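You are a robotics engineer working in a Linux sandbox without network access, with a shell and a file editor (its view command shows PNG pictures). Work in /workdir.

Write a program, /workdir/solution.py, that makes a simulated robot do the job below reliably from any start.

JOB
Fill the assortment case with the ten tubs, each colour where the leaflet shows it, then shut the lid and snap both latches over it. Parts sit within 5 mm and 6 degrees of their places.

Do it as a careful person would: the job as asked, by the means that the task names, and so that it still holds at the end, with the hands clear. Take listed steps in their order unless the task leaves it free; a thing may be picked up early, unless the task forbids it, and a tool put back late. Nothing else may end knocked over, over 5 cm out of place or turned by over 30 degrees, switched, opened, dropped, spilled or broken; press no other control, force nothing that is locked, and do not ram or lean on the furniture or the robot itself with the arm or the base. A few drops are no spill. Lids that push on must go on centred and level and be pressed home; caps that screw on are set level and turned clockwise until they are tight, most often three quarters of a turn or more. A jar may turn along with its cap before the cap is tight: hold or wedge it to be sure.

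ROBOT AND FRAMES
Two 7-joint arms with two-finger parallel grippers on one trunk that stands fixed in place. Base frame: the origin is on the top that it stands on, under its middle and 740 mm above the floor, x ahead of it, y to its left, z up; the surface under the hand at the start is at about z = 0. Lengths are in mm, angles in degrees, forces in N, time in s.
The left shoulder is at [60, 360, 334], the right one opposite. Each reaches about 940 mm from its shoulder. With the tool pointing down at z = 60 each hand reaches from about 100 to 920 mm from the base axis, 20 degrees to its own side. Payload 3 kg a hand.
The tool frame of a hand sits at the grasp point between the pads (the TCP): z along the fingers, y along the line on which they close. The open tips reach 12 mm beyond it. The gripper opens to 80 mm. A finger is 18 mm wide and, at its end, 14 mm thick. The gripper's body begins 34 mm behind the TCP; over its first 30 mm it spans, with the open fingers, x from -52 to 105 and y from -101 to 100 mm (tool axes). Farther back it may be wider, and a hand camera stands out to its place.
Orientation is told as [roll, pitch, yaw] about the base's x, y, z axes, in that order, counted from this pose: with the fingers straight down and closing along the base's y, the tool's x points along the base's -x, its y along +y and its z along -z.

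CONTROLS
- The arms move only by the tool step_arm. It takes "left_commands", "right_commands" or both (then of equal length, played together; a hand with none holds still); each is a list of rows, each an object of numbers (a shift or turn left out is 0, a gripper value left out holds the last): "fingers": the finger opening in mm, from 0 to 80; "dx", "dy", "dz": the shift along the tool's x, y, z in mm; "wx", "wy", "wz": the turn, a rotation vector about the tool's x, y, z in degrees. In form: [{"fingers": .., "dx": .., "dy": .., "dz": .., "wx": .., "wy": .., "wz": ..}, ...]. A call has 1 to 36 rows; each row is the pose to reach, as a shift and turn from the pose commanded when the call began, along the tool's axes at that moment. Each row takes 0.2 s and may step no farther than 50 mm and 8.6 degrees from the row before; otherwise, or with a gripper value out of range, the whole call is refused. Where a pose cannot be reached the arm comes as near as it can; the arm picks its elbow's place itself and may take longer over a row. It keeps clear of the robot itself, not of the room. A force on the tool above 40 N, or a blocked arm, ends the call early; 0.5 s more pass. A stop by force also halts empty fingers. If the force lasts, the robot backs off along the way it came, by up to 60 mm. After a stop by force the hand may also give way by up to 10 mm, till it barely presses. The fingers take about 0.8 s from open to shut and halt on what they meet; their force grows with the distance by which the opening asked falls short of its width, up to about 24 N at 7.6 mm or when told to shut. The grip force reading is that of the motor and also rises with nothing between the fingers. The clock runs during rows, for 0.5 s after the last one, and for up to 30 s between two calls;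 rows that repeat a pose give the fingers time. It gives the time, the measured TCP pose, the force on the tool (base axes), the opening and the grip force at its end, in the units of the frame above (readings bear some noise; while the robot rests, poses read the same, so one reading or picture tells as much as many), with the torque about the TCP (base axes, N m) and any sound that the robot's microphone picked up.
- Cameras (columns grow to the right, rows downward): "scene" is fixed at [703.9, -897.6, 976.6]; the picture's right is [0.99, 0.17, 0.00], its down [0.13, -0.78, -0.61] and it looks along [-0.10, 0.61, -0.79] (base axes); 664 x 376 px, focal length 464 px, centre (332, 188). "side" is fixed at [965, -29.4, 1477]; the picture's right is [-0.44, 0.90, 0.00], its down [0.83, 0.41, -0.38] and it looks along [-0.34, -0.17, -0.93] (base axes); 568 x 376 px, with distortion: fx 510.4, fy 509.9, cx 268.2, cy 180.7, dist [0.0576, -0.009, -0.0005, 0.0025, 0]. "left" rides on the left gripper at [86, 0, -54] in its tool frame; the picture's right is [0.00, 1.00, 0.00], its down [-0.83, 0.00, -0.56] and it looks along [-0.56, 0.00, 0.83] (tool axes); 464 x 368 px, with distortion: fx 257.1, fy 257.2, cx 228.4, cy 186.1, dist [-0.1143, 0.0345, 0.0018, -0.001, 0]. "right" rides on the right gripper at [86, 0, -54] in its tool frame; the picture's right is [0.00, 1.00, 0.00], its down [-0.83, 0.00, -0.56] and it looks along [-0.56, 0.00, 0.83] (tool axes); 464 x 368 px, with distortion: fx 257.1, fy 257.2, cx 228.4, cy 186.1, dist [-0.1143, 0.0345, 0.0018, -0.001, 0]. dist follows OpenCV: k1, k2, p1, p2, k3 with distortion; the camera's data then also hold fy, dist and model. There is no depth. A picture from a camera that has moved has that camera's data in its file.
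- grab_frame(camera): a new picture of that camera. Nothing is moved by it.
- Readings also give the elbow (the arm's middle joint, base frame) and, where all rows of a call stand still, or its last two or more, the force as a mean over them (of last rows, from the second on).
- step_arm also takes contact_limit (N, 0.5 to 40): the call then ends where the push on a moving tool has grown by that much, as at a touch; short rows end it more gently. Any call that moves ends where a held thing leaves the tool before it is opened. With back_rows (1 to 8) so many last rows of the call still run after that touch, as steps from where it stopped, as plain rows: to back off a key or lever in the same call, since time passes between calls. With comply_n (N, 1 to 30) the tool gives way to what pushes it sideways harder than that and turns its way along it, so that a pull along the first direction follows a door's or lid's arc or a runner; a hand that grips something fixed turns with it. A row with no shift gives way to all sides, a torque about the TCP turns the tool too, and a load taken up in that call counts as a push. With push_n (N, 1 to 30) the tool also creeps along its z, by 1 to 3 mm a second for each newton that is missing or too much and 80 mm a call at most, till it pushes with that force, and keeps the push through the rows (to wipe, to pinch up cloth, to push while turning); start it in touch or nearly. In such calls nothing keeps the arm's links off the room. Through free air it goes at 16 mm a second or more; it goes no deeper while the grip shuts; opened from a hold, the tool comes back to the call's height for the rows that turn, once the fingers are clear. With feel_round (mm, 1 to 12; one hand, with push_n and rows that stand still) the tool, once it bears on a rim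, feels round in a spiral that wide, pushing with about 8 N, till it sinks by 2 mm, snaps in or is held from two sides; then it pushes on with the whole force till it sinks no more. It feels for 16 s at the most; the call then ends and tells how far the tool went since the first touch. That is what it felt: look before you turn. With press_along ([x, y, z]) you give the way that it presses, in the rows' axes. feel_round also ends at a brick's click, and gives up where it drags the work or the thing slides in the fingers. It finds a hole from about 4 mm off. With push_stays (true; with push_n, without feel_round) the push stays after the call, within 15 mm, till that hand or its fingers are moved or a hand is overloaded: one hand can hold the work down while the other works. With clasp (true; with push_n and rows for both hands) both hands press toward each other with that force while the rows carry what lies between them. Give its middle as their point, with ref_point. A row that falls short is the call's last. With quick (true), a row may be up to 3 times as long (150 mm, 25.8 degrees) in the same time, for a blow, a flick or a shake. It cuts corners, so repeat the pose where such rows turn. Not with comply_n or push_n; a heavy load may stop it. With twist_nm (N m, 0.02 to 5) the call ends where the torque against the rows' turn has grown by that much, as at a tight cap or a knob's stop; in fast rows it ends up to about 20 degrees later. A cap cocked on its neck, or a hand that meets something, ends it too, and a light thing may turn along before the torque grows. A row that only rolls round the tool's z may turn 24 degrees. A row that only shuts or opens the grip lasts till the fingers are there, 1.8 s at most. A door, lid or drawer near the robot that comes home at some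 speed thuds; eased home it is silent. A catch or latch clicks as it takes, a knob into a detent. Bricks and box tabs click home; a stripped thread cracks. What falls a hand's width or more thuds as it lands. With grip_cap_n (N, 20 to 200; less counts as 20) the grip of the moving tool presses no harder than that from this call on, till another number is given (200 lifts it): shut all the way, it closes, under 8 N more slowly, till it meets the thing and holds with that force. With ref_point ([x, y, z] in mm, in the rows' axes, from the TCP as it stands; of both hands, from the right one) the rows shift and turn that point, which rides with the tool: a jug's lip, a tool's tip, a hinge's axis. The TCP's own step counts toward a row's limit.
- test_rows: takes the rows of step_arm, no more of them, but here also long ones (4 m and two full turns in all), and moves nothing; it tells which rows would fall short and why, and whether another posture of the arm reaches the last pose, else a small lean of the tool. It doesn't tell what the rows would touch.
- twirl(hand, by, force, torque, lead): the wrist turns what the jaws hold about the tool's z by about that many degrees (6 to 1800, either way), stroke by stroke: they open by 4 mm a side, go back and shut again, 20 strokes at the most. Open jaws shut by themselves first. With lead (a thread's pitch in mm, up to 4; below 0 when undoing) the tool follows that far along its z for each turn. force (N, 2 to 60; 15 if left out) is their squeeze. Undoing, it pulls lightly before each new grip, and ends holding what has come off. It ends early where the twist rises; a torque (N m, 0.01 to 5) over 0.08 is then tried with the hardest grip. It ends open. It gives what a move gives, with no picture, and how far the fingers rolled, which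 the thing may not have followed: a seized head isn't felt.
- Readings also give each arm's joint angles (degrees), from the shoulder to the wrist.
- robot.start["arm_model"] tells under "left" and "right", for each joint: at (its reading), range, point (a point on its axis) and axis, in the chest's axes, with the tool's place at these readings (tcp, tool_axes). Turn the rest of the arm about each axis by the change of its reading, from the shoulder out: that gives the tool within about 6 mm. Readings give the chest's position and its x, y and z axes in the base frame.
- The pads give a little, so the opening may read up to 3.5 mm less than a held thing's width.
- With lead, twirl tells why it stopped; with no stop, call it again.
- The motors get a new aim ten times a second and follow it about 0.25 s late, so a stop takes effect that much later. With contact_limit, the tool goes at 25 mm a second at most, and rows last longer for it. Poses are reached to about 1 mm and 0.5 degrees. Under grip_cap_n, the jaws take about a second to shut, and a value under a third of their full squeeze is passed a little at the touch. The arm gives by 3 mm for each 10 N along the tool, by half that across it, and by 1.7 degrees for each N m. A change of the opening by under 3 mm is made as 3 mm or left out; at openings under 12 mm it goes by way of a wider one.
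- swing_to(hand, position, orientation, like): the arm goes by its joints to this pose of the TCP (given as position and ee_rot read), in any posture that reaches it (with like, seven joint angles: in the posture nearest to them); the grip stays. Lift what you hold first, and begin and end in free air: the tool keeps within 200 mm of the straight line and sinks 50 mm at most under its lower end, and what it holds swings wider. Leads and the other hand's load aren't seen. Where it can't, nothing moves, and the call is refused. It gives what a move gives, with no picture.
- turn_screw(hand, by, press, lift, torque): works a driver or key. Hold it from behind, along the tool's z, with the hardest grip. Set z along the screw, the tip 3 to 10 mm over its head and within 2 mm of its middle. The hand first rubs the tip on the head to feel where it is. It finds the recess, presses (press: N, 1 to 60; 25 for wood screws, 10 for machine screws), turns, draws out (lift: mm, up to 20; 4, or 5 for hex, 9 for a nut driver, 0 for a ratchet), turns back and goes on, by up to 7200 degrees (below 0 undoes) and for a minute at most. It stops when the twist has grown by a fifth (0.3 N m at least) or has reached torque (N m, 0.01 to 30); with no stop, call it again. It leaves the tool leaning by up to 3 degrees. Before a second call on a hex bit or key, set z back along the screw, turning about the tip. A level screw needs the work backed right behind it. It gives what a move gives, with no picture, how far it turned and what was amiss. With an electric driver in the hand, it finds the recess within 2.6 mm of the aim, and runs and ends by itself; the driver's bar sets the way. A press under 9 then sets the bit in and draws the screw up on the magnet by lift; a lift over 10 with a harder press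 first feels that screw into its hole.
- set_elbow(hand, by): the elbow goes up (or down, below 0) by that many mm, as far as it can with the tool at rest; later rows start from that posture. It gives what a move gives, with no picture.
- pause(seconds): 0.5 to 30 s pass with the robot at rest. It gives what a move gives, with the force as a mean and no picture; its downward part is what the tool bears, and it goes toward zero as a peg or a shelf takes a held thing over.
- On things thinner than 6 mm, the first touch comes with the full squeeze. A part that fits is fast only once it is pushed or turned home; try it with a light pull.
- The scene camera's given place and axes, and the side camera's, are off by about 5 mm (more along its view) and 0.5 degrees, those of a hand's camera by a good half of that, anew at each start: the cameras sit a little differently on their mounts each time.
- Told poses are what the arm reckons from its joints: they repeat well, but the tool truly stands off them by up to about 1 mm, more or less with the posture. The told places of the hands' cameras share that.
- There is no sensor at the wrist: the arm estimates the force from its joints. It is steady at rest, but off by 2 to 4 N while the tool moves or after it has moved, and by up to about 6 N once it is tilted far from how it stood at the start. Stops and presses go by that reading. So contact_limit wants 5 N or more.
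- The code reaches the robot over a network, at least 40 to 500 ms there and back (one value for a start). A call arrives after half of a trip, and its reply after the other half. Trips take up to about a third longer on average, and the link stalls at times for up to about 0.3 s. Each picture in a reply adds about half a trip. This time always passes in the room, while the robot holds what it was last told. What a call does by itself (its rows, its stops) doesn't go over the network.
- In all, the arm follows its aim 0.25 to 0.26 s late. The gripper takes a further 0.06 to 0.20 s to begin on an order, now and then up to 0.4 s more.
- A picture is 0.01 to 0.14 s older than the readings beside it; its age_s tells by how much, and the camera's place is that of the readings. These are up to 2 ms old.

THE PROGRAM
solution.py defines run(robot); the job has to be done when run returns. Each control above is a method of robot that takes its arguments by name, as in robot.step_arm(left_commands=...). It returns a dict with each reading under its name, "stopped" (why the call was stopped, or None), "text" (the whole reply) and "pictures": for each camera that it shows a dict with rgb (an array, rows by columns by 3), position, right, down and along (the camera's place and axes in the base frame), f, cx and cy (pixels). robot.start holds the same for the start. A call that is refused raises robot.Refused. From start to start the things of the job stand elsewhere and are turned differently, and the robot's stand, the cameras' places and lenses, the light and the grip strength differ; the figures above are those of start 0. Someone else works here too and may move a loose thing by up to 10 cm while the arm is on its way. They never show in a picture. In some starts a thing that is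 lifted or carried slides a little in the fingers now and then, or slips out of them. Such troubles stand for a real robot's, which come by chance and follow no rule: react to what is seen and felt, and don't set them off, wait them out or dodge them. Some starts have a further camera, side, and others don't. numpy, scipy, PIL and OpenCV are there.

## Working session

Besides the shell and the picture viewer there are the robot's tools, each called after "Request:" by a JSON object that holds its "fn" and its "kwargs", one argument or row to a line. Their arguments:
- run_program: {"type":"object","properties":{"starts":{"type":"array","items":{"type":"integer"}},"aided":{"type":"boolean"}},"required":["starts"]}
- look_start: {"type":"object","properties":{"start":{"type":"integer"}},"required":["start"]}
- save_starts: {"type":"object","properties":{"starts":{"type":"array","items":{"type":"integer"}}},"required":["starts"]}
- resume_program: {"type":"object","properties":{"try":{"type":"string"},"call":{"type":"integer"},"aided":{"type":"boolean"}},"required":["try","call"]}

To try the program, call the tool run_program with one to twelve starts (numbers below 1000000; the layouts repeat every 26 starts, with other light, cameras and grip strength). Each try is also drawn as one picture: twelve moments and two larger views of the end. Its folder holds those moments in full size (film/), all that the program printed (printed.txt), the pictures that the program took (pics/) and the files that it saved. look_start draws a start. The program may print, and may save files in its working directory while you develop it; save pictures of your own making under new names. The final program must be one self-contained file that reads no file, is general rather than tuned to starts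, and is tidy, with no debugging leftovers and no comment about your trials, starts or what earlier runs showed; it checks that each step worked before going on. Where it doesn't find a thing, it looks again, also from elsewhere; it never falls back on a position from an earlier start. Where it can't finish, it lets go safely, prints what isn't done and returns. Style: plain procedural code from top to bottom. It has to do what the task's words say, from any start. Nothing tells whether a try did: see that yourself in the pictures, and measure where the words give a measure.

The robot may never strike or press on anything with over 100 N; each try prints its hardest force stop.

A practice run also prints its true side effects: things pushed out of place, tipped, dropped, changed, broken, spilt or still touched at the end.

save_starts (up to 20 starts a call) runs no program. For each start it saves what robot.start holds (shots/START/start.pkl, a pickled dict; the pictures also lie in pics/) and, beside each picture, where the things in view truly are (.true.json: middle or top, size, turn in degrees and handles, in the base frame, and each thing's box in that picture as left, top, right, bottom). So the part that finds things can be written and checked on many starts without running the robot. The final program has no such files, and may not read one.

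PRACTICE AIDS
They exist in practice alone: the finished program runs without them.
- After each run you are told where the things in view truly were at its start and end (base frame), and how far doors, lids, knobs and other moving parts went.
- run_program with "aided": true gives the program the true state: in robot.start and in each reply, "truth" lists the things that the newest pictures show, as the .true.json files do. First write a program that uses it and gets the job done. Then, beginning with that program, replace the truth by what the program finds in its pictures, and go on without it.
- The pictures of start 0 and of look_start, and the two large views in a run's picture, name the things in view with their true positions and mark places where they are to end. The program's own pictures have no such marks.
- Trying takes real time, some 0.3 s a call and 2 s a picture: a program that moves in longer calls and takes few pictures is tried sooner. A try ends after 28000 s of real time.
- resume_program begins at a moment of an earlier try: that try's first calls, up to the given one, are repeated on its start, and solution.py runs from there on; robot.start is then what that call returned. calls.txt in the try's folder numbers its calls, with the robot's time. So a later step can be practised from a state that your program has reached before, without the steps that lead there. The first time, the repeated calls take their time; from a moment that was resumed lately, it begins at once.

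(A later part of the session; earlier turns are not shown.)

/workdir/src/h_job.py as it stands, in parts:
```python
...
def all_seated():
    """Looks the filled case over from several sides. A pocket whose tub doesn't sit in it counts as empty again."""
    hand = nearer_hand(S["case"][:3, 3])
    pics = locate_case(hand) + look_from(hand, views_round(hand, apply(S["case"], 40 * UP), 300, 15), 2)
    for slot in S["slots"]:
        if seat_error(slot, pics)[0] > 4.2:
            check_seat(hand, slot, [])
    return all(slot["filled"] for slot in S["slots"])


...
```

```bash
cd /workdir && sed -i 's/        if seat_error(slot, pics)\[0\] > 4.2:/        if seat_error(slot, pics)[0] > (3 if slot["colour"] in BIG else 4.2):/' src/h_job.py && grep -n "> (3 if" src/h_job.py && cat src/d_vision.py
```

```text
211:        if seat_error(slot, pics)[0] > (3 if slot["colour"] in BIG else 4.2):


# ---------------------------------------------------------------- pictures

LINEAR = ((np.arange(256) / 255) ** 2.2).astype(np.float32)
WOOD = np.array([1.6, 1.0, 0.5], np.float32)
KNUCKLES = np.array(list(itertools.product([10], (-58, -55, -52, 52, 55, 58), (-16, -19, -22))))  # of the open fingers


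def told_pose(raw):
    pose = frame(raw["position"])
    pose[:3, :3] = np.transpose([raw["right"], raw["down"], raw["along"]])
    return pose


def wood_tone(pic):
    """The colour of the table's wood in this camera. The hand's own grey, taken once, tells which pixels may be wood."""
    hand, colours = pic["hand"], pic["light"][::3, ::3].reshape(-1, 3)
    if hand not in S["grey"]:
        S["grey"][hand] = np.median(sample(pic["light"], project(pic, apply(pic["tool"], KNUCKLES))), 0) + 0.002
        S["wood"][hand] = WOOD * S["grey"][hand]
    red, green, blue = (colours / S["grey"][hand]).T
    woody = (red > 1.12 * green) & (red < 2.05 * green) & (blue < 0.81 * green) & (blue > 0.31 * green)
    if woody.mean() > 0.08:
        S["wood"][hand] = np.median(colours[woody & (green > 0.8 * np.median(green[woody]))], 0)
    return S["wood"][hand]


def prepare(raw, hand, width):
    """A picture in linear light, balanced on the table's wood, with the fingers masked out."""
    light, told = LINEAR[raw["rgb"]], told_pose(raw)
    pic = dict(hand=hand, told=told, tool=told @ inverse(S["mount"][hand]), light=light, maps={},
               focal=np.array([raw["f"], raw.get("fy", raw["f"])]), centre=np.array([raw["cx"], raw["cy"]]),
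               dist=raw.get("dist", np.zeros(5)), clear=np.pad(np.ones(np.subtract(light.shape[:2], 6), np.float32), 3))
    pic["light"] = light * (WOOD / wood_tone(pic))
    pic["clear"] = blanked(pic["clear"], pic, apply(pic["tool"], finger_solids(width)), grow=7)
    return pic


def snap(hand):
    return prepare(S["robot"].grab_frame(camera=hand)["pictures"][hand], hand, opening(hand))


def camera(pic):
    return pic["told"] @ S["eye"][pic["hand"]]


def project(pic, points):
    local = apply(inverse(camera(pic)), points)
    x, y = np.moveaxis(local[..., :2] / np.maximum(local[..., 2:], 1), -1, 0)
    k1, k2, p1, p2, k3 = pic["dist"]
    r2 = np.minimum(x * x + y * y, 2)
    gain = 1 + r2 * (k1 + r2 * (k2 + r2 * k3))
    bent = [x * gain + 2 * p1 * x * y + p2 * (r2 + 2 * x * x), y * gain + 2 * p2 * x * y + p1 * (r2 + 2 * y * y)]
    return np.clip(np.stack(bent, -1) * pic["focal"] + pic["centre"], -3000, 3000)


def sample(image, pixels):
    flat = np.resize(pixels.astype(np.float32).reshape(-1, 2), (pixels.size // 2048 + 1, 1024, 2))
    values = cv2.remap(image, flat, None, cv2.INTER_LINEAR)
    return values.reshape(-1, *image.shape[2:])[:pixels.size // 2].reshape(pixels.shape[:-1] + image.shape[2:])


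def blanked(image, pic, solids, grow=2):
    """A copy of an image with the outlines of solids blanked."""
    image = image.copy()
    for solid in solids:
        first, second = solid[EDGES[:, 0]], solid[EDGES[:, 1]]
        points = (first + np.linspace(0, 1, 7)[:, None, None] * (second - first)).reshape(-1, 3)
        points = points[apply(inverse(camera(pic)), points)[:, 2] > 15]
        if len(points):
            hull = cv2.convexHull(np.round(project(pic, points)).astype(np.int32))
            cv2.fillConvexPoly(image, hull, 0)
            cv2.polylines(image, [hull], True, 0, 2 * grow + 1)
    return image


def masked(pic, solids):
    """The picture without the parts that these solids hide."""
    return dict(pic, clear=blanked(pic["clear"], pic, solids, grow=3))


def likeness(pic, colour):
    """For each pixel, from 0 to 1, how much it looks like a colour of tub, like wood, or like anything but wood."""
    if colour not in pic["maps"]:
        red, green, blue = cv2.split(cv2.GaussianBlur(pic["light"], (0, 0), 0.6) + 0.004)
        most, least = np.maximum(np.maximum(red, green), blue), np.minimum(np.minimum(red, green), blue)
        strength = 1 - least / most
        hue = (green - blue) / np.maximum(red - blue, 1e-3)
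        warm = ramp(red / most, 0.85, 1)
        if colour == "red":
            like = warm * ramp(strength, 0.4, 0.6) * ramp(hue, 0.16, 0.09) * ramp(hue, -0.3, -0.15)
        elif colour == "orange":
            like = warm * ramp(strength - 0.6 * np.clip(hue - 0.2, 0, 1), 0.74, 0.84) * ramp(hue, 0.08, 0.13) * ramp(hue, 0.35, 0.27)
        elif colour == "yellow":
            like = warm * ramp(strength + 0.6 * np.clip(hue - 0.48, 0, 0.2), 0.79, 0.89) * ramp(hue, 0.27, 0.35)
        elif colour == "green":
            like = ramp(green / np.maximum(red, blue), 1.2, 1.7)
        elif colour == "blue":
            like = ramp(blue / np.maximum(red, green), 1.3, 1.8)
        elif colour == "white":
            brightest = cv2.dilate(cv2.medianBlur(least, 5), np.ones((19, 19)))
            like = ramp(strength, 0.6, 0.4) * ramp(least, 0.25, 0.55) * ramp(least / brightest, 0.4, 0.75)
        elif colour == "wood":
            like = warm * ramp(strength, 0.42, 0.58) * ramp(strength, 0.92, 0.85) * ramp(hue, 0.15, 0.25) * ramp(hue, 0.75, 0.62)
        else:
            like = 1 - likeness(pic, "wood")
        pic["maps"][colour] = like.astype(np.float32)
    return pic["maps"][colour]


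def facing(shape, poses, pic, colour):
    """Which faces show their colour to the camera. White shows only on faces that look up into the light."""
    eyes = np.einsum("nji,nj->ni", poses[:, :3, :3], camera(pic)[:3, 3] - poses[:, :3, 3])
    shown = eyes @ shape["normals"].T > shape["levels"]
    if colour == "white":
        shown &= poses[:, 2, :3] @ shape["normals"].T > 0.6
    return np.c_[shown, np.zeros(len(poses))]


def contrast(shape, poses, pic, colour, image, width):
    """For many poses: how far the colour lies just inside the outline and not outside, and how much outline shows."""
    first, second, left, right = shape["edges"].T
    shown = facing(shape, poses, pic, colour)
    corners = project(pic, shape["corners"] @ poses[:, :3, :3].transpose(0, 2, 1) + poses[:, None, :3, 3])
    along = corners[:, second] - corners[:, first]
    length = np.linalg.norm(along, axis=-1) + 1e-6
    side = shown[:, left] - shown[:, right]
    inward = (along[..., ::-1] * [1, -1] * (width * side / length)[..., None])[:, :, None]
    pixels = corners[:, first, None] + along[:, :, None] * np.linspace(0.12, 0.88, 5)[:, None]
    weight = sample(pic["clear"], pixels) * (length * abs(side))[..., None] / 5
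    step = sample(image, pixels + inward) - sample(image, pixels - 1.4 * inward)
    return (step * weight).sum((1, 2)), weight.sum((1, 2)), (length * abs(side)).sum(1)


def sharpness(shape, poses, pic):
    """For many poses: how far the picture has edges, of whatever colours, where the solid's edges would show."""
    first, second, left, right = shape["edges"].T
    shown, corners = facing(shape, poses, pic, None), shape["corners"]
    points = corners[first, None] + (corners[second] - corners[first])[:, None] * np.linspace(0.1, 0.9, 6)[:, None]
    pixels = project(pic, points.reshape(-1, 3) @ poses[:, :3, :3].transpose(0, 2, 1) + poses[:, None, :3, 3])
    pixels = pixels.reshape(len(poses), *points.shape[:2], 2)
    along = pixels[:, :, -1] - pixels[:, :, 0]
    length = np.linalg.norm(along, axis=-1) + 1e-6
    across = (along[..., ::-1] * [2, -2] / length[..., None])[:, :, None]
    clear, tone = sample(pic["clear"], pixels), np.log(cv2.GaussianBlur(pic["light"], (0, 0), 0.8) + 0.03)
    steps = (sample(tone, pixels + across) - sample(tone, pixels - across)) * clear[..., None]
    step = np.linalg.norm(steps.sum(2), axis=-1) / (clear.sum(2) + 1e-6)
    return (clear.mean(2) * length * np.maximum(shown[:, left], shown[:, right]) * (step / (step + 0.3) - 0.4)).sum(1)


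def pixels_per_mm(pic, place):
    return pic["focal"][0] / max(apply(inverse(camera(pic)), place)[2], 50)


def fitness(shape, poses, pic, colour, image, width):
    """For many poses: the length of outline that the picture bears out, less a share of all that should show."""
    scale = pixels_per_mm(pic, poses[0, :3, 3])
    total, seen, _ = contrast(shape, poses, pic, colour, image, max(width * scale, 1.7))
    return (total - 0.25 * seen) / scale


def quality(shape, pose, pics, colour, share=0.5):
    """The outline's contrast, up to 1, in the best two pictures that show that share of it; nan if none does."""
    found = []
    for pic in pics:
        width = max(2 * pixels_per_mm(pic, pose[:3, 3]), 1.7)
        total, seen, whole = contrast(shape, pose[None], pic, colour, likeness(pic, colour), width)
        if seen[0] > share * whole[0]:
            found.append(total[0] / seen[0])
    return np.mean(sorted(found)[-2:]) if found else np.nan


def climb(shape, poses, pics, colour, images, blurs, shake, keep):
    """Shakes many poses about, keeps what fits the pictures better, and drops the worst from round to round."""
    rng = np.random.default_rng(len(poses))
    for blur, count in zip(blurs, keep):
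        soft = [cv2.GaussianBlur(image, (0, 0), 0.5 * blur * pixels_per_mm(pic, poses[0, :3, 3]))
                for pic, image in zip(pics, images)]
        tries = int(np.clip(300 / len(poses), 1, 60))
        for _ in range(1 if tries == 1 else 3):
            noise = rng.normal(size=(len(poses), tries, 6)) * shake * blur * rng.uniform(0.1, 1, (len(poses), tries, 1))
            noise[:, 0] = 0
            noise, trial = noise.reshape(-1, 6), np.repeat(poses, tries, 0)
            trial[:, :3, :3] = Rotation.from_rotvec(noise[:, 3:], degrees=True).as_matrix() @ trial[:, :3, :3]
            trial[:, :3, 3] += noise[:, :3]
            score = sum(fitness(shape, trial, pic, colour, image, blur) for pic, image in zip(pics, soft))
            best = score.reshape(-1, tries).argmax(1) + np.arange(len(poses)) * tries
            poses, score = trial[best], score[best]
        poses = poses[np.argsort(-score)[:count]]
    return poses


def edge_marks(shape, pose, pic, colour, reach):
    """Points on a solid's outline, how a shift of each moves it outward in the picture, and how far off the edge is.

    Without a colour, all edges that face the camera count, and any sharp change in the picture.
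    A black thing's edges are those at which it gets lighter outward.
    """
    shown = facing(shape, pose[None], pic, colour)[0]
    corners = apply(pose, shape["corners"])
    points, ways = [np.zeros((0, 3))], [np.zeros((0, 3))]
    for first, second, left, right in shape["edges"]:
        if shown[left] != shown[right] or shown[left] and not colour:
            along = corners[second] - corners[first]
            length = np.linalg.norm(along)
            points.append(corners[first] + np.linspace(3, length - 3, int(length / 2.5))[:, None] * along / length)
            ways.append(np.tile(along if shown[left] else -along, (len(points[-1]), 1)))
    points, ways = np.vstack(points), np.vstack(ways)
    pixels = project(pic, points)
    slope = np.stack([project(pic, points + 0.1 * axis) - pixels for axis in np.eye(3)], -1) / 0.1
    outward = np.einsum("nij,nj->ni", slope, ways)[:, ::-1] * [-1, 1]
    outward /= np.linalg.norm(outward, axis=1, keepdims=True) + 1e-9
    steps = np.arange(-reach - 3, reach + 3.1, 0.5)
    lines = pixels[:, None] + outward[:, None] * steps[:, None]
    rise = gaussian_filter1d(sample(pic["light"], lines), 1.6, axis=1, order=1)
    change = np.linalg.norm(rise.clip(0) if colour == "black" else rise, axis=-1)
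    if colour:
        like = sample(likeness(pic, colour), lines)
        drop = ramp(np.roll(like, 5, 1) - np.roll(like, -5, 1), 0, 1)
    else:
        drop = ramp(change / np.linalg.norm(sample(pic["light"], pixels) + 0.03, axis=-1)[:, None], 0, 0.04)
    peak = (change >= np.roll(change, 1, 1)) & (change > np.roll(change, -1, 1)) & (abs(steps) <= reach)
    merit = peak * np.sqrt(change) * drop * (1 - 0.5 * (steps / reach) ** 2) * sample(pic["clear"], lines)
    rows, at = np.arange(len(points)), np.clip(merit.argmax(1), 1, len(steps) - 2)
    before, top, after = (change[rows, at + k] for k in (-1, 0, 1))
    offset = steps[at] + 0.25 * (before - after) / np.minimum(before - 2 * top + after, -1e-9)
    weight = np.where(merit[rows, at] > 0, ramp(drop[rows, at], 0.15, 0.6), 0)
    good = weight > 0
    return points[good], np.einsum("ni,nij->nj", outward, slope)[good], offset[good], weight[good]


def motion_rows(points, pull, pose):
    """How edge points move in the picture with a shift (mm) and a turn (degrees) of a pose about its own axes."""
    return np.c_[pull @ pose[:3, :3], np.radians(np.cross(points - pose[:3, 3], pull) @ pose[:3, :3])]


def refine(things, reaches, calibrate=None):
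    """Lays the outlines of things on the pictures' edges. Gives each one's pose and its doubt in its own axes.

    A thing is (outline, colour, pose, how far it may move, pictures).
    With calibrate, the mounting of that hand's camera is solved for as well.
    """
    poses = [thing[2] for thing in things]
    spread = np.concatenate([thing[3] for thing in things] + [[2.5] * 3 + [0.25] * 3 if calibrate else [1e-4] * 6])
    stiffness, moved = np.diag(1 / spread ** 2), np.zeros(len(spread))
    for reach in reaches:
        rows, offsets, weights = [np.zeros((0, len(spread)))], [[]], [[]]
        for n, (shape, colour, _, _, pics) in enumerate(things):
            for pic in pics:
                points, pull, offset, weight = edge_marks(shape, poses[n], pic, colour, reach)
                rows.append(np.zeros((len(points), len(spread))))
                rows[-1][:, 6 * n:6 * n + 6] = motion_rows(points, pull, poses[n])
                rows[-1][:, -6:] = -motion_rows(points, pull, camera(pic))
                offsets.append(offset)
                weights.append(weight)
        rows, offsets, weights = np.vstack(rows), np.concatenate(offsets), np.concatenate(weights)
        step = np.zeros(len(spread))
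        for softness in np.geomspace(reach, reach / 4, 5):
            trust = weights / (1 + ((offsets - rows @ step) / softness) ** 2)
            normal = rows.T @ (rows * trust[:, None]) + stiffness
            step = np.linalg.solve(normal, rows.T @ (trust * offsets) - stiffness @ moved)
        moved += step
        poses = [pose @ frame(part[:3], part[3:]) for pose, part in zip(poses, step.reshape(-1, 6))]
        if calibrate:
            S["eye"][calibrate] = S["eye"][calibrate] @ frame(step[-6:-3], step[-3:])
    return list(zip(poses, np.sqrt(np.diag(np.linalg.inv(normal))).reshape(-1, 6)))
```

```bash
cd /workdir && cat src/*.py > solution.py && python3 -c "import ast;ast.parse(open('solution.py').read())"
```

```text
(no output)
```

Request:
{"fn": "run_program", "kwargs": {
  "starts": [74,75,76,77,78,79,80,81,82,83,84,86],
  "aided": true
}}

```text
start 74: the program ran to its end; ended at 802 s after 445 calls; force stops 1, the hardest at 42 N; side effects: none; picture: runs/035_start74/film.png
truly, at the start (base frame, mm): assortment case middle [526.0, -166.0, 26.0], turned 90.0 degrees; red tub middle [472.0, -378.0, 34.0], turned 90.0 degrees; yellow tub middle [579.0, -598.0, 22.0], turned -84.0 degrees; yellow tub middle [568.0, 172.0, 34.0], turned 90.0 degrees; green tub middle [653.0, -458.0, 19.0], turned -14.0 degrees; white tub middle [455.0, 117.0, 34.0], turned 117.0 degrees; orange tub middle [472.0, -509.0, 34.0], turned -156.0 degrees; blue tub middle [568.0, -522.0, 34.0], turned 90.0 degrees; green tub middle [608.0, 15.0, 34.0], turned -157.0 degrees; blue tub middle [490.0, 256.0, 19.0], turned -111.0 degrees; red tub middle [568.0, 100.0, 34.0], turned 90.0 degrees; case lid middle [441.0, -166.0, 113.0], turned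 to 108.0 degrees (shut 0.0, open 108.0); right case latch middle [601.0, -92.0, 35.0], turned to 65.0 degrees (shut 0.0, open 65.0); right tub board middle [520.0, 100.0, 6.0], turned 90.0 degrees; left tub board middle [520.0, -450.0, 6.0], turned 90.0 degrees; left case latch middle [601.0, -242.0, 35.0], turned to 65.0 degrees (shut 0.0, open 65.0)
truly, at the end (base frame, mm): assortment case middle [525.0, -166.0, 26.0], turned 90.0 degrees; red tub middle [549.0, -270.0, 28.0], turned 90.0 degrees; yellow tub middle [550.0, -229.0, 28.0], turned -90.0 degrees; yellow tub middle [551.0, -188.0, 28.0], turned 91.0 degrees; green tub middle [496.0, -146.0, 28.0], turned 90.0 degrees; white tub middle [551.0, -85.0, 28.0], turned 90.0 degrees; orange tub middle [494.0, -248.0, 28.0], turned 89.0 degrees; blue tub middle [494.0, -187.0, 28.0], turned 89.0 degrees; green tub middle [551.0, -147.0, 28.0], turned -90.0 degrees; blue tub middle [495.0, -104.0, 28.0], turned -90.0 degrees; red tub middle [495.0, -63.0, 28.0], turned 90.0 degrees; blue cloth middle [514.0, 532.0, 20.0], its own corners [[509.0, 412.0, 1.0], [471.0, 524.0, 3.0], [592.0, 590.0, 1.0], [570.0, 465.0, 1.0]], 29% lying open; left tub board middle [520.0, -450.0, 6.0], turned 90.0 degrees
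truly, parts that move: case lid turns from 0 (shut) to 108 (open) degrees: 108 at the start, -0 to 108 on the way, -0 at the end; right case latch turns from 0 (shut) to 65 (open) degrees: 65 at the start, 0 to 65 on the way, 0 at the end; left case latch turns from 0 (shut) to 65 (open) degrees: 65 at the start, -0 to 65 on the way, -0 at the end
Done: ten tubs seated, the lid shut and both latches snapped.

start 75: the program ran to its end; ended at 573 s after 368 calls; force stops 0; side effects: none; picture: runs/035_start75/film.png
truly, at the start (base frame, mm): assortment case middle [502.0, -179.0, 26.0], turned 78.0 degrees; red tub middle [476.0, -384.0, 34.0], turned 85.0 degrees; yellow tub middle [565.0, -465.0, 34.0], turned 85.0 degrees; yellow tub middle [568.0, 172.0, 34.0], turned 90.0 degrees; green tub middle [552.0, -384.0, 34.0], turned 55.0 degrees; white tub middle [463.0, 200.0, 34.0], turned -85.0 degrees; orange tub middle [465.0, -500.0, 34.0], turned 85.0 degrees; blue tub middle [453.0, -592.0, 27.0], turned -134.0 degrees; green tub middle [609.0, 15.0, 34.0], turned 89.0 degrees; blue tub middle [472.0, 56.0, 34.0], turned -110.0 degrees; red tub middle [568.0, 100.0, 34.0], turned 90.0 degrees; left tub board middle [517.0, -460.0, 6.0], turned 85.0 degrees; right tub board middle [520.0, 100.0, 6.0], turned 90.0 degrees; case lid middle [420.0, -161.0, 113.0], turned to 108.0 degrees (shut 0.0, open 108.0); right case latch middle [592.0, -122.0, 35.0], turned to 65.0 degrees (shut 0.0, open 65.0); left case latch middle [559.0, -269.0, 35.0], turned to 65.0 degrees (shut 0.0, open 65.0)
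truly, at the end (base frame, mm): assortment case middle [500.0, -179.0, 26.0], turned 78.0 degrees; red tub middle [503.0, -284.0, 28.0], turned 78.0 degrees; yellow tub middle [512.0, -244.0, 28.0], turned 78.0 degrees; yellow tub middle [521.0, -203.0, 28.0], turned 78.0 degrees; green tub middle [529.0, -164.0, 28.0], turned 77.0 degrees; white tub middle [542.0, -104.0, 28.0], turned -102.0 degrees; orange tub middle [454.0, -251.0, 28.0], turned 78.0 degrees; blue tub middle [466.0, -192.0, 28.0], turned -103.0 degrees; green tub middle [475.0, -153.0, 28.0], turned 76.0 degrees; blue tub middle [484.0, -111.0, 28.0], turned 79.0 degrees; red tub middle [492.0, -71.0, 28.0], turned 78.0 degrees; blue cloth middle [514.0, 532.0, 20.0], its own corners [[509.0, 412.0, 1.0], [471.0, 524.0, 3.0], [592.0, 590.0, 1.0], [570.0, 465.0, 1.0]], 29% lying open; left tub board middle [517.0, -460.0, 6.0], turned 85.0 degrees
truly, parts that move: case lid turns from 0 (shut) to 108 (open) degrees: 108 at the start, -0 to 108 on the way, -0 at the end; right case latch turns from 0 (shut) to 65 (open) degrees: 65 at the start, -0 to 65 on the way, -0 at the end; left case latch turns from 0 (shut) to 65 (open) degrees: 65 at the start, 0 to 65 on the way, -0 at the end
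Done: ten tubs seated, the lid shut and both latches snapped.

start 76: the program ran to its end; ended at 720 s after 389 calls; force stops 0; side effects: none; picture: runs/035_start76/film.png
truly, at the start (base frame, mm): assortment case middle [430.0, -271.0, 26.0], turned 91.0 degrees; red tub middle [428.0, -465.0, 34.0], turned 32.0 degrees; yellow tub middle [486.0, -711.0, 22.0], turned -157.0 degrees; yellow tub middle [500.0, 97.0, 34.0], turned 48.0 degrees; green tub middle [515.0, -472.0, 34.0], turned 93.0 degrees; white tub middle [392.0, 76.0, 34.0], turned -141.0 degrees; orange tub middle [418.0, -572.0, 34.0], turned 6.0 degrees; blue tub middle [509.0, -599.0, 34.0], turned -89.0 degrees; green tub middle [569.0, -124.0, 28.0], turned 13.0 degrees; blue tub middle [415.0, -88.0, 34.0], turned -19.0 degrees; red tub middle [518.0, 0.0, 34.0], turned 90.0 degrees; right tub board middle [470.0, 0.0, 6.0], turned 90.0 degrees; left tub board middle [470.0, -546.0, 6.0], turned 93.0 degrees; case lid middle [346.0, -272.0, 113.0], turned to 108.0 degrees (shut 0.0, open 108.0); right case latch middle [505.0, -195.0, 35.0], turned to 65.0 degrees (shut 0.0, open 65.0); left case latch middle [506.0, -345.0, 35.0], turned to 65.0 degrees (shut 0.0, open 65.0)
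truly, at the end (base frame, mm): assortment case middle [424.0, -272.0, 26.0], turned 89.0 degrees; red tub middle [448.0, -375.0, 28.0], turned 89.0 degrees; yellow tub middle [449.0, -335.0, 28.0], turned -91.0 degrees; yellow tub middle [449.0, -293.0, 28.0], turned 89.0 degrees; green tub middle [394.0, -251.0, 28.0], turned 89.0 degrees; white tub middle [451.0, -191.0, 28.0], turned -91.0 degrees; orange tub middle [393.0, -353.0, 28.0], turned -91.0 degrees; blue tub middle [394.0, -293.0, 28.0], turned -91.0 degrees; green tub middle [450.0, -253.0, 28.0], turned -92.0 degrees; blue tub middle [395.0, -209.0, 28.0], turned -91.0 degrees; red tub middle [395.0, -168.0, 28.0], turned 89.0 degrees; left tub board middle [470.0, -546.0, 6.0], turned 93.0 degrees; blue cloth middle [465.0, 432.0, 20.0], its own corners [[459.0, 312.0, 1.0], [421.0, 424.0, 3.0], [542.0, 490.0, 1.0], [520.0, 365.0, 1.0]], 29% lying open
truly, parts that move: case lid turns from 0 (shut) to 108 (open) degrees: 108 at the start, -0 to 108 on the way, -0 at the end; right case latch turns from 0 (shut) to 65 (open) degrees: 65 at the start, -0 to 65 on the way, -0 at the end; left case latch turns from 0 (shut) to 65 (open) degrees: 65 at the start, -0 to 65 on the way, -0 at the end
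Done: ten tubs seated, the lid shut and both latches snapped.

start 77: the program ran to its end; ended at 543 s after 363 calls; force stops 0; side effects: none; picture: runs/035_start77/film.png
truly, at the start (base frame, mm): assortment case middle [484.0, -177.0, 26.0], turned 86.0 degrees; red tub middle [494.0, -379.0, 34.0], turned 89.0 degrees; yellow tub middle [509.0, -609.0, 22.0], turned 74.0 degrees; yellow tub middle [554.0, 168.0, 34.0], turned 85.0 degrees; green tub middle [617.0, -307.0, 22.0], turned -14.0 degrees; white tub middle [454.0, 220.0, 32.0], turned 53.0 degrees; orange tub middle [492.0, -496.0, 34.0], turned 89.0 degrees; blue tub middle [567.0, -435.0, 34.0], turned 157.0 degrees; green tub middle [567.0, 19.0, 34.0], turned -140.0 degrees; blue tub middle [465.0, 53.0, 34.0], turned -102.0 degrees; red tub middle [548.0, 96.0, 34.0], turned 85.0 degrees; case lid middle [400.0, -171.0, 113.0], turned to 108.0 degrees (shut 0.0, open 108.0); right case latch middle [564.0, -108.0, 35.0], turned to 65.0 degrees (shut 0.0, open 65.0); left case latch middle [553.0, -257.0, 35.0], turned to 65.0 degrees (shut 0.0, open 65.0); left tub board middle [541.0, -452.0, 6.0], turned 89.0 degrees; right tub board middle [500.0, 100.0, 6.0], turned 85.0 degrees
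truly, at the end (base frame, mm): assortment case middle [482.0, -177.0, 26.0], turned 85.0 degrees; red tub middle [500.0, -280.0, 28.0], turned 85.0 degrees; yellow tub middle [503.0, -239.0, 28.0], turned 86.0 degrees; yellow tub middle [506.0, -198.0, 28.0], turned 85.0 degrees; green tub middle [510.0, -157.0, 28.0], turned 85.0 degrees; white tub middle [514.0, -96.0, 28.0], turned 85.0 degrees; orange tub middle [445.0, -256.0, 28.0], turned 86.0 degrees; blue tub middle [451.0, -194.0, 28.0], turned -95.0 degrees; green tub middle [454.0, -152.0, 28.0], turned -95.0 degrees; blue tub middle [458.0, -112.0, 28.0], turned -95.0 degrees; red tub middle [461.0, -72.0, 28.0], turned -95.0 degrees; blue cloth middle [514.0, 532.0, 20.0], its own corners [[509.0, 412.0, 1.0], [471.0, 524.0, 3.0], [592.0, 590.0, 1.0], [570.0, 465.0, 1.0]], 29% lying open; left tub board middle [541.0, -452.0, 6.0], turned 89.0 degrees
truly, parts that move: case lid turns from 0 (shut) to 108 (open) degrees: 108 at the start, -0 to 108 on the way, -0 at the end; right case latch turns from 0 (shut) to 65 (open) degrees: 65 at the start, 0 to 65 on the way, 0 at the end; left case latch turns from 0 (shut) to 65 (open) degrees: 65 at the start, -0 to 65 on the way, -0 at the end
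Done: ten tubs seated, the lid shut and both latches snapped.

start 78: the program ran to its end; ended at 732 s after 383 calls; force stops 0; side effects: none; picture: runs/035_start78/film.png
truly, at the start (base frame, mm): assortment case middle [470.0, -158.0, 26.0], turned 88.0 degrees; red tub middle [606.0, -300.0, 22.0], turned 103.0 degrees; yellow tub middle [551.0, -456.0, 34.0], turned 92.0 degrees; yellow tub middle [566.0, 190.0, 34.0], turned -10.0 degrees; green tub middle [503.0, -336.0, 30.0], turned -6.0 degrees; white tub middle [472.0, 145.0, 34.0], turned 90.0 degrees; orange tub middle [481.0, -551.0, 34.0], turned 87.0 degrees; blue tub middle [569.0, -546.0, 34.0], turned -89.0 degrees; green tub middle [607.0, 19.0, 34.0], turned -27.0 degrees; blue tub middle [488.0, 56.0, 34.0], turned 26.0 degrees; red tub middle [568.0, 100.0, 34.0], turned 90.0 degrees; left tub board middle [503.0, -458.0, 6.0], turned 92.0 degrees; right case latch middle [548.0, -85.0, 35.0], turned to 65.0 degrees (shut 0.0, open 65.0); right tub board middle [520.0, 100.0, 6.0], turned 90.0 degrees; left case latch middle [543.0, -235.0, 35.0], turned to 65.0 degrees (shut 0.0, open 65.0); case lid middle [386.0, -156.0, 113.0], turned to 108.0 degrees (shut 0.0, open 108.0)
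truly, at the end (base frame, mm): assortment case middle [467.0, -158.0, 26.0], turned 88.0 degrees; red tub middle [489.0, -262.0, 28.0], turned 89.0 degrees; yellow tub middle [490.0, -219.0, 28.0], turned 88.0 degrees; yellow tub middle [492.0, -179.0, 28.0], turned -92.0 degrees; green tub middle [437.0, -138.0, 28.0], turned 88.0 degrees; white tub middle [494.0, -77.0, 28.0], turned 88.0 degrees; orange tub middle [434.0, -240.0, 28.0], turned 88.0 degrees; blue tub middle [435.0, -178.0, 28.0], turned -92.0 degrees; green tub middle [493.0, -138.0, 28.0], turned -92.0 degrees; blue tub middle [438.0, -96.0, 28.0], turned 88.0 degrees; red tub middle [440.0, -54.0, 28.0], turned 89.0 degrees; blue cloth middle [514.0, 532.0, 20.0], its own corners [[509.0, 412.0, 1.0], [471.0, 524.0, 3.0], [592.0, 590.0, 1.0], [570.0, 465.0, 1.0]], 29% lying open; left tub board middle [503.0, -458.0, 6.0], turned 92.0 degrees
truly, parts that move: right case latch turns from 0 (shut) to 65 (open) degrees: 65 at the start, -0 to 65 on the way, -0 at the end; left case latch turns from 0 (shut) to 65 (open) degrees: 65 at the start, -0 to 65 on the way, -0 at the end; case lid turns from 0 (shut) to 108 (open) degrees: 108 at the start, -0 to 108 on the way, -0 at the end
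Done: ten tubs seated, the lid shut and both latches snapped.

start 79: the program ran to its end; ended at 605 s after 404 calls; force stops 0; side effects: none; picture: runs/035_start79/film.png
truly, at the start (base frame, mm): assortment case middle [474.0, -220.0, 26.0], turned 78.0 degrees; red tub middle [471.0, -432.0, 34.0], turned 87.0 degrees; yellow tub middle [563.0, -508.0, 34.0], turned 87.0 degrees; yellow tub middle [481.0, 63.0, 34.0], turned 43.0 degrees; green tub middle [594.0, -417.0, 34.0], turned -1.0 degrees; white tub middle [445.0, 144.0, 34.0], turned 6.0 degrees; orange tub middle [495.0, -606.0, 34.0], turned -143.0 degrees; blue tub middle [577.0, -606.0, 34.0], turned 179.0 degrees; green tub middle [549.0, -33.0, 34.0], turned -54.0 degrees; blue tub middle [472.0, -22.0, 34.0], turned 90.0 degrees; red tub middle [568.0, 50.0, 34.0], turned 90.0 degrees; case lid middle [391.0, -202.0, 113.0], turned to 108.0 degrees (shut 0.0, open 108.0); left tub board middle [515.0, -506.0, 6.0], turned 87.0 degrees; left case latch middle [532.0, -308.0, 35.0], turned to 65.0 degrees (shut 0.0, open 65.0); right case latch middle [563.0, -161.0, 35.0], turned to 65.0 degrees (shut 0.0, open 65.0); right tub board middle [520.0, 50.0, 6.0], turned 90.0 degrees
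truly, at the end (base frame, mm): assortment case middle [470.0, -219.0, 26.0], turned 78.0 degrees; red tub middle [472.0, -325.0, 28.0], turned 78.0 degrees; yellow tub middle [481.0, -286.0, 28.0], turned 78.0 degrees; yellow tub middle [490.0, -245.0, 28.0], turned 78.0 degrees; green tub middle [498.0, -205.0, 28.0], turned 79.0 degrees; white tub middle [512.0, -143.0, 28.0], turned 78.0 degrees; orange tub middle [422.0, -293.0, 28.0], turned -103.0 degrees; blue tub middle [436.0, -231.0, 28.0], turned -101.0 degrees; green tub middle [444.0, -191.0, 28.0], turned -102.0 degrees; blue tub middle [453.0, -152.0, 28.0], turned 78.0 degrees; red tub middle [462.0, -112.0, 28.0], turned 78.0 degrees; blue cloth middle [514.0, 482.0, 20.0], its own corners [[509.0, 362.0, 1.0], [471.0, 474.0, 3.0], [592.0, 540.0, 1.0], [570.0, 415.0, 1.0]], 29% lying open; left tub board middle [515.0, -506.0, 6.0], turned 87.0 degrees
truly, parts that move: case lid turns from 0 (shut) to 108 (open) degrees: 108 at the start, -0 to 108 on the way, -0 at the end; left case latch turns from 0 (shut) to 65 (open) degrees: 65 at the start, 0 to 65 on the way, -0 at the end; right case latch turns from 0 (shut) to 65 (open) degrees: 65 at the start, 0 to 65 on the way, 0 at the end
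Done: ten tubs seated, the lid shut and both latches snapped.

start 80: the program ran to its end; ended at 651 s after 419 calls; force stops 0; side effects: none; picture: runs/035_start80/film.png
truly, at the start (base frame, mm): assortment case middle [469.0, -214.0, 26.0], turned -175.0 degrees; red tub middle [463.0, -439.0, 34.0], turned 17.0 degrees; yellow tub middle [583.0, -488.0, 34.0], turned -130.0 degrees; yellow tub middle [568.0, 122.0, 34.0], turned 90.0 degrees; green tub middle [575.0, -405.0, 34.0], turned -157.0 degrees; white tub middle [481.0, 116.0, 34.0], turned -61.0 degrees; orange tub middle [453.0, -635.0, 28.0], turned -169.0 degrees; blue tub middle [470.0, -538.0, 34.0], turned -34.0 degrees; green tub middle [568.0, -22.0, 34.0], turned 90.0 degrees; blue tub middle [478.0, 15.0, 34.0], turned 27.0 degrees; red tub middle [568.0, 50.0, 34.0], turned 90.0 degrees; left case latch middle [537.0, -133.0, 35.0], turned to 65.0 degrees (shut 0.0, open 65.0); case lid middle [476.0, -298.0, 113.0], turned to 108.0 degrees (shut 0.0, open 108.0); right tub board middle [520.0, 50.0, 6.0], turned 90.0 degrees; right case latch middle [388.0, -146.0, 35.0], turned to 65.0 degrees (shut 0.0, open 65.0); left tub board middle [520.0, -500.0, 6.0], turned 90.0 degrees
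truly, at the end (base frame, mm): assortment case middle [470.0, -217.0, 26.0], turned -175.0 degrees; red tub middle [372.0, -257.0, 28.0], turned 5.0 degrees; yellow tub middle [489.0, -191.0, 28.0], turned -175.0 degrees; yellow tub middle [530.0, -187.0, 28.0], turned 5.0 degrees; green tub middle [452.0, -249.0, 28.0], turned 5.0 degrees; white tub middle [387.0, -199.0, 28.0], turned -175.0 degrees; orange tub middle [555.0, -241.0, 28.0], turned -175.0 degrees; blue tub middle [412.0, -253.0, 28.0], turned 5.0 degrees; green tub middle [448.0, -194.0, 28.0], turned -175.0 degrees; blue tub middle [494.0, -247.0, 28.0], turned 5.0 degrees; red tub middle [570.0, -183.0, 28.0], turned 5.0 degrees; blue cloth middle [514.0, 482.0, 20.0], its own corners [[509.0, 362.0, 1.0], [471.0, 474.0, 3.0], [592.0, 540.0, 1.0], [570.0, 415.0, 1.0]], 29% lying open; left tub board middle [520.0, -500.0, 6.0], turned 90.0 degrees
truly, parts that move: left case latch turns from 0 (shut) to 65 (open) degrees: 65 at the start, -0 to 65 on the way, -0 at the end; case lid turns from 0 (shut) to 108 (open) degrees: 108 at the start, -0 to 108 on the way, -0 at the end; right case latch turns from 0 (shut) to 65 (open) degrees: 65 at the start, -0 to 65 on the way, -0 at the end
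Done: ten tubs seated, the lid shut and both latches snapped.

start 81: the program ran to its end; ended at 659 s after 435 calls; force stops 1, the hardest at 40 N; side effects: none; picture: runs/035_start81/film.png
truly, at the start (base frame, mm): assortment case middle [520.0, -212.0, 26.0], turned -36.0 degrees; red tub middle [624.0, -420.0, 30.0], turned -83.0 degrees; yellow tub middle [472.0, -641.0, 22.0], turned -116.0 degrees; yellow tub middle [567.0, 150.0, 34.0], turned -75.0 degrees; green tub middle [539.0, -386.0, 34.0], turned -16.0 degrees; white tub middle [465.0, 152.0, 34.0], turned -91.0 degrees; orange tub middle [473.0, -478.0, 34.0], turned -111.0 degrees; blue tub middle [560.0, -661.0, 22.0], turned -175.0 degrees; green tub middle [568.0, -22.0, 34.0], turned 90.0 degrees; blue tub middle [472.0, -22.0, 34.0], turned 90.0 degrees; red tub middle [568.0, 50.0, 34.0], turned 90.0 degrees; case lid middle [570.0, -143.0, 113.0], turned to 108.0 degrees (shut 0.0, open 108.0); left tub board middle [516.0, -489.0, 6.0], turned 88.0 degrees; right case latch middle [537.0, -316.0, 35.0], turned to 65.0 degrees (shut 0.0, open 65.0); right tub board middle [520.0, 50.0, 6.0], turned 90.0 degrees; left case latch middle [416.0, -229.0, 35.0], turned to 65.0 degrees (shut 0.0, open 65.0)
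truly, at the end (base frame, mm): assortment case middle [521.0, -211.0, 26.0], turned -35.0 degrees; red tub middle [623.0, -247.0, 28.0], turned -36.0 degrees; yellow tub middle [490.0, -221.0, 28.0], turned -35.0 degrees; yellow tub middle [457.0, -196.0, 28.0], turned -35.0 degrees; green tub middle [523.0, -244.0, 28.0], turned -35.0 degrees; white tub middle [574.0, -280.0, 28.0], turned -35.0 degrees; orange tub middle [472.0, -137.0, 28.0], turned -35.0 degrees; blue tub middle [589.0, -222.0, 28.0], turned 145.0 degrees; green tub middle [556.0, -199.0, 28.0], turned -35.0 degrees; blue tub middle [523.0, -176.0, 28.0], turned -35.0 degrees; red tub middle [422.0, -172.0, 28.0], turned 145.0 degrees; blue cloth middle [514.0, 482.0, 20.0], its own corners [[509.0, 362.0, 1.0], [471.0, 474.0, 3.0], [592.0, 540.0, 1.0], [570.0, 415.0, 1.0]], 29% lying open; left tub board middle [516.0, -489.0, 6.0], turned 88.0 degrees
truly, parts that move: case lid turns from 0 (shut) to 108 (open) degrees: 108 at the start, -0 to 108 on the way, -0 at the end; right case latch turns from 0 (shut) to 65 (open) degrees: 65 at the start, -0 to 65 on the way, -0 at the end; left case latch turns from 0 (shut) to 65 (open) degrees: 65 at the start, -0 to 65 on the way, -0 at the end
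Done: ten tubs seated, the lid shut and both latches snapped.

start 82: the program ran to its end; ended at 699 s after 422 calls; force stops 0; side effects: none; picture: runs/035_start82/film.png
truly, at the start (base frame, mm): assortment case middle [487.0, -168.0, 26.0], turned 98.0 degrees; red tub middle [651.0, -455.0, 19.0], turned -10.0 degrees; yellow tub middle [561.0, -613.0, 22.0], turned 25.0 degrees; yellow tub middle [542.0, 184.0, 34.0], turned 100.0 degrees; green tub middle [569.0, -362.0, 34.0], turned 50.0 degrees; white tub middle [469.0, 167.0, 34.0], turned -79.0 degrees; orange tub middle [461.0, -589.0, 27.0], turned -170.0 degrees; blue tub middle [453.0, -488.0, 34.0], turned -98.0 degrees; green tub middle [566.0, 42.0, 34.0], turned 100.0 degrees; blue tub middle [484.0, 56.0, 34.0], turned -71.0 degrees; red tub middle [554.0, 113.0, 34.0], turned 100.0 degrees; case lid middle [404.0, -179.0, 113.0], turned to 108.0 degrees (shut 0.0, open 108.0); right case latch middle [552.0, -84.0, 35.0], turned to 65.0 degrees (shut 0.0, open 65.0); right tub board middle [507.0, 105.0, 6.0], turned 100.0 degrees; assortment leaflet middle [251.0, 109.0, 133.0], turned 82.0 degrees; left case latch middle [572.0, -233.0, 35.0], turned to 65.0 degrees (shut 0.0, open 65.0)
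truly, at the end (base frame, mm): assortment case middle [483.0, -170.0, 26.0], turned 97.0 degrees; red tub middle [519.0, -269.0, 28.0], turned 96.0 degrees; yellow tub middle [515.0, -228.0, 28.0], turned 97.0 degrees; yellow tub middle [510.0, -186.0, 28.0], turned 97.0 degrees; green tub middle [449.0, -152.0, 28.0], turned 97.0 degrees; white tub middle [496.0, -87.0, 28.0], turned -82.0 degrees; orange tub middle [461.0, -255.0, 28.0], turned -83.0 degrees; blue tub middle [455.0, -192.0, 28.0], turned -83.0 degrees; green tub middle [505.0, -147.0, 28.0], turned 97.0 degrees; blue tub middle [444.0, -112.0, 28.0], turned -83.0 degrees; red tub middle [439.0, -72.0, 28.0], turned 98.0 degrees; blue cloth middle [514.0, 532.0, 20.0], its own corners [[509.0, 412.0, 1.0], [471.0, 524.0, 3.0], [592.0, 590.0, 1.0], [570.0, 465.0, 1.0]], 29% lying open; left tub board middle [520.0, -450.0, 6.0], turned 90.0 degrees
truly, parts that move: case lid turns from 0 (shut) to 108 (open) degrees: 108 at the start, -0 to 108 on the way, -0 at the end; right case latch turns from 0 (shut) to 65 (open) degrees: 65 at the start, 0 to 65 on the way, 0 at the end; left case latch turns from 0 (shut) to 65 (open) degrees: 65 at the start, -0 to 65 on the way, -0 at the end
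Done: ten tubs seated, the lid shut and both latches snapped.

start 83: the program ran to its end; ended at 810 s after 471 calls; force stops 0; side effects: none; picture: runs/035_start83/film.png
truly, at the start (base frame, mm): assortment case middle [495.0, -153.0, 26.0], turned -174.0 degrees; red tub middle [484.0, -342.0, 34.0], turned 131.0 degrees; yellow tub middle [588.0, -437.0, 34.0], turned 88.0 degrees; yellow tub middle [501.0, 200.0, 34.0], turned 106.0 degrees; green tub middle [582.0, -304.0, 22.0], turned -120.0 degrees; white tub middle [468.0, 110.0, 34.0], turned 86.0 degrees; orange tub middle [490.0, -478.0, 34.0], turned 88.0 degrees; blue tub middle [551.0, -607.0, 22.0], turned -94.0 degrees; green tub middle [568.0, 28.0, 34.0], turned 90.0 degrees; blue tub middle [472.0, 28.0, 34.0], turned 90.0 degrees; red tub middle [568.0, 100.0, 34.0], turned 90.0 degrees; left tub board middle [540.0, -435.0, 6.0], turned 88.0 degrees; case lid middle [504.0, -237.0, 113.0], turned to 108.0 degrees (shut 0.0, open 108.0); left case latch middle [561.0, -70.0, 35.0], turned to 65.0 degrees (shut 0.0, open 65.0); right tub board middle [520.0, 100.0, 6.0], turned 90.0 degrees; right case latch middle [412.0, -86.0, 35.0], turned to 65.0 degrees (shut 0.0, open 65.0)
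truly, at the end (base frame, mm): assortment case middle [495.0, -155.0, 26.0], turned -174.0 degrees; red tub middle [397.0, -196.0, 28.0], turned 6.0 degrees; yellow tub middle [553.0, -124.0, 28.0], turned 7.0 degrees; yellow tub middle [513.0, -127.0, 28.0], turned -174.0 degrees; green tub middle [478.0, -187.0, 28.0], turned 5.0 degrees; white tub middle [410.0, -139.0, 28.0], turned 7.0 degrees; orange tub middle [580.0, -176.0, 28.0], turned 7.0 degrees; blue tub middle [520.0, -183.0, 28.0], turned -174.0 degrees; green tub middle [470.0, -131.0, 28.0], turned 7.0 degrees; blue tub middle [437.0, -192.0, 28.0], turned -174.0 degrees; red tub middle [594.0, -118.0, 28.0], turned 6.0 degrees; blue cloth middle [514.0, 532.0, 20.0], its own corners [[509.0, 412.0, 1.0], [471.0, 524.0, 3.0], [592.0, 590.0, 1.0], [570.0, 465.0, 1.0]], 29% lying open; left tub board middle [540.0, -437.0, 6.0], turned 87.0 degrees
truly, parts that move: case lid turns from 0 (shut) to 108 (open) degrees: 108 at the start, -0 to 108 on the way, -0 at the end; left case latch turns from 0 (shut) to 65 (open) degrees: 65 at the start, 0 to 65 on the way, -0 at the end; right case latch turns from 0 (shut) to 65 (open) degrees: 65 at the start, 0 to 65 on the way, 0 at the end
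Done: ten tubs seated, the lid shut and both latches snapped.

start 84: the program ran to its end; ended at 587 s after 395 calls; force stops 0; side effects: none; picture: runs/035_start84/film.png
truly, at the start (base frame, mm): assortment case middle [490.0, -175.0, 26.0], turned 90.0 degrees; red tub middle [483.0, -352.0, 34.0], turned -134.0 degrees; yellow tub middle [456.0, -586.0, 22.0], turned 56.0 degrees; yellow tub middle [564.0, 221.0, 30.0], turned 5.0 degrees; green tub middle [611.0, -327.0, 30.0], turned 18.0 degrees; white tub middle [482.0, 104.0, 34.0], turned -168.0 degrees; orange tub middle [452.0, -465.0, 34.0], turned -27.0 degrees; blue tub middle [567.0, -483.0, 34.0], turned -71.0 degrees; green tub middle [559.0, 4.0, 34.0], turned 20.0 degrees; blue tub middle [472.0, 28.0, 34.0], turned 90.0 degrees; red tub middle [568.0, 100.0, 34.0], turned 90.0 degrees; case lid middle [406.0, -175.0, 113.0], turned to 108.0 degrees (shut 0.0, open 108.0); right case latch middle [565.0, -100.0, 35.0], turned to 65.0 degrees (shut 0.0, open 65.0); left tub board middle [520.0, -450.0, 6.0], turned 90.0 degrees; right tub board middle [520.0, 100.0, 6.0], turned 90.0 degrees; left case latch middle [565.0, -250.0, 35.0], turned to 65.0 degrees (shut 0.0, open 65.0)
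truly, at the end (base frame, mm): assortment case middle [488.0, -175.0, 26.0], turned 91.0 degrees; red tub middle [515.0, -278.0, 28.0], turned -89.0 degrees; yellow tub middle [513.0, -237.0, 28.0], turned 90.0 degrees; yellow tub middle [514.0, -196.0, 28.0], turned 91.0 degrees; green tub middle [514.0, -154.0, 28.0], turned 91.0 degrees; white tub middle [512.0, -93.0, 28.0], turned -90.0 degrees; orange tub middle [458.0, -257.0, 28.0], turned -90.0 degrees; blue tub middle [458.0, -197.0, 28.0], turned -90.0 degrees; green tub middle [458.0, -154.0, 28.0], turned 91.0 degrees; blue tub middle [457.0, -114.0, 28.0], turned 90.0 degrees; red tub middle [457.0, -73.0, 28.0], turned 89.0 degrees; blue cloth middle [514.0, 532.0, 20.0], its own corners [[509.0, 412.0, 1.0], [471.0, 524.0, 3.0], [592.0, 590.0, 1.0], [570.0, 465.0, 1.0]], 29% lying open; left tub board middle [520.0, -450.0, 6.0], turned 90.0 degrees
truly, parts that move: case lid turns from 0 (shut) to 108 (open) degrees: 108 at the start, -0 to 108 on the way, -0 at the end; right case latch turns from 0 (shut) to 65 (open) degrees: 65 at the start, -0 to 65 on the way, -0 at the end; left case latch turns from 0 (shut) to 65 (open) degrees: 65 at the start, -0 to 65 on the way, -0 at the end
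Done: ten tubs seated, the lid shut and both latches snapped.

start 86: the program ran to its end; ended at 911 s after 571 calls; force stops 0; side effects: none; picture: runs/035_start86/film.png
truly, at the start (base frame, mm): assortment case middle [519.0, -202.0, 26.0], turned 157.0 degrees; red tub middle [471.0, -410.0, 34.0], turned 135.0 degrees; yellow tub middle [523.0, -649.0, 22.0], turned -55.0 degrees; yellow tub middle [563.0, 133.0, 34.0], turned 53.0 degrees; green tub middle [596.0, -340.0, 19.0], turned -67.0 degrees; white tub middle [456.0, 130.0, 34.0], turned 45.0 degrees; orange tub middle [451.0, -532.0, 34.0], turned 126.0 degrees; blue tub middle [585.0, -492.0, 34.0], turned -6.0 degrees; green tub middle [555.0, -22.0, 34.0], turned 81.0 degrees; blue tub middle [488.0, 20.0, 34.0], turned 85.0 degrees; red tub middle [566.0, 49.0, 34.0], turned 81.0 degrees; left case latch middle [618.0, -161.0, 35.0], turned to 65.0 degrees (shut 0.0, open 65.0); case lid middle [487.0, -279.0, 113.0], turned to 108.0 degrees (shut 0.0, open 108.0); right case latch middle [479.0, -103.0, 35.0], turned to 65.0 degrees (shut 0.0, open 65.0); right tub board middle [519.0, 57.0, 6.0], turned 81.0 degrees; left tub board middle [520.0, -500.0, 6.0], turned 90.0 degrees
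truly, at the end (base frame, mm): assortment case middle [519.0, -202.0, 26.0], turned 157.0 degrees; red tub middle [412.0, -190.0, 28.0], turned -23.0 degrees; yellow tub middle [586.0, -204.0, 28.0], turned -22.0 degrees; yellow tub middle [549.0, -188.0, 28.0], turned -23.0 degrees; green tub middle [488.0, -224.0, 28.0], turned -22.0 degrees; white tub middle [453.0, -147.0, 28.0], turned -24.0 degrees; orange tub middle [583.0, -263.0, 28.0], turned 157.0 degrees; blue tub middle [525.0, -239.0, 28.0], turned -22.0 degrees; green tub middle [511.0, -171.0, 28.0], turned 155.0 degrees; blue tub middle [450.0, -207.0, 28.0], turned 156.0 degrees; red tub middle [624.0, -220.0, 28.0], turned 158.0 degrees; blue cloth middle [514.0, 482.0, 20.0], its own corners [[509.0, 362.0, 1.0], [471.0, 474.0, 3.0], [592.0, 540.0, 1.0], [570.0, 415.0, 1.0]], 29% lying open; left tub board middle [520.0, -500.0, 6.0], turned 90.0 degrees
truly, parts that move: left case latch turns from 0 (shut) to 65 (open) degrees: 65 at the start, -0 to 65 on the way, -0 at the end; case lid turns from 0 (shut) to 108 (open) degrees: 108 at the start, -0 to 108 on the way, -0 at the end; right case latch turns from 0 (shut) to 65 (open) degrees: 65 at the start, -0 to 65 on the way, -0 at the end
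Done: ten tubs seated, the lid shut and both latches snapped.
```

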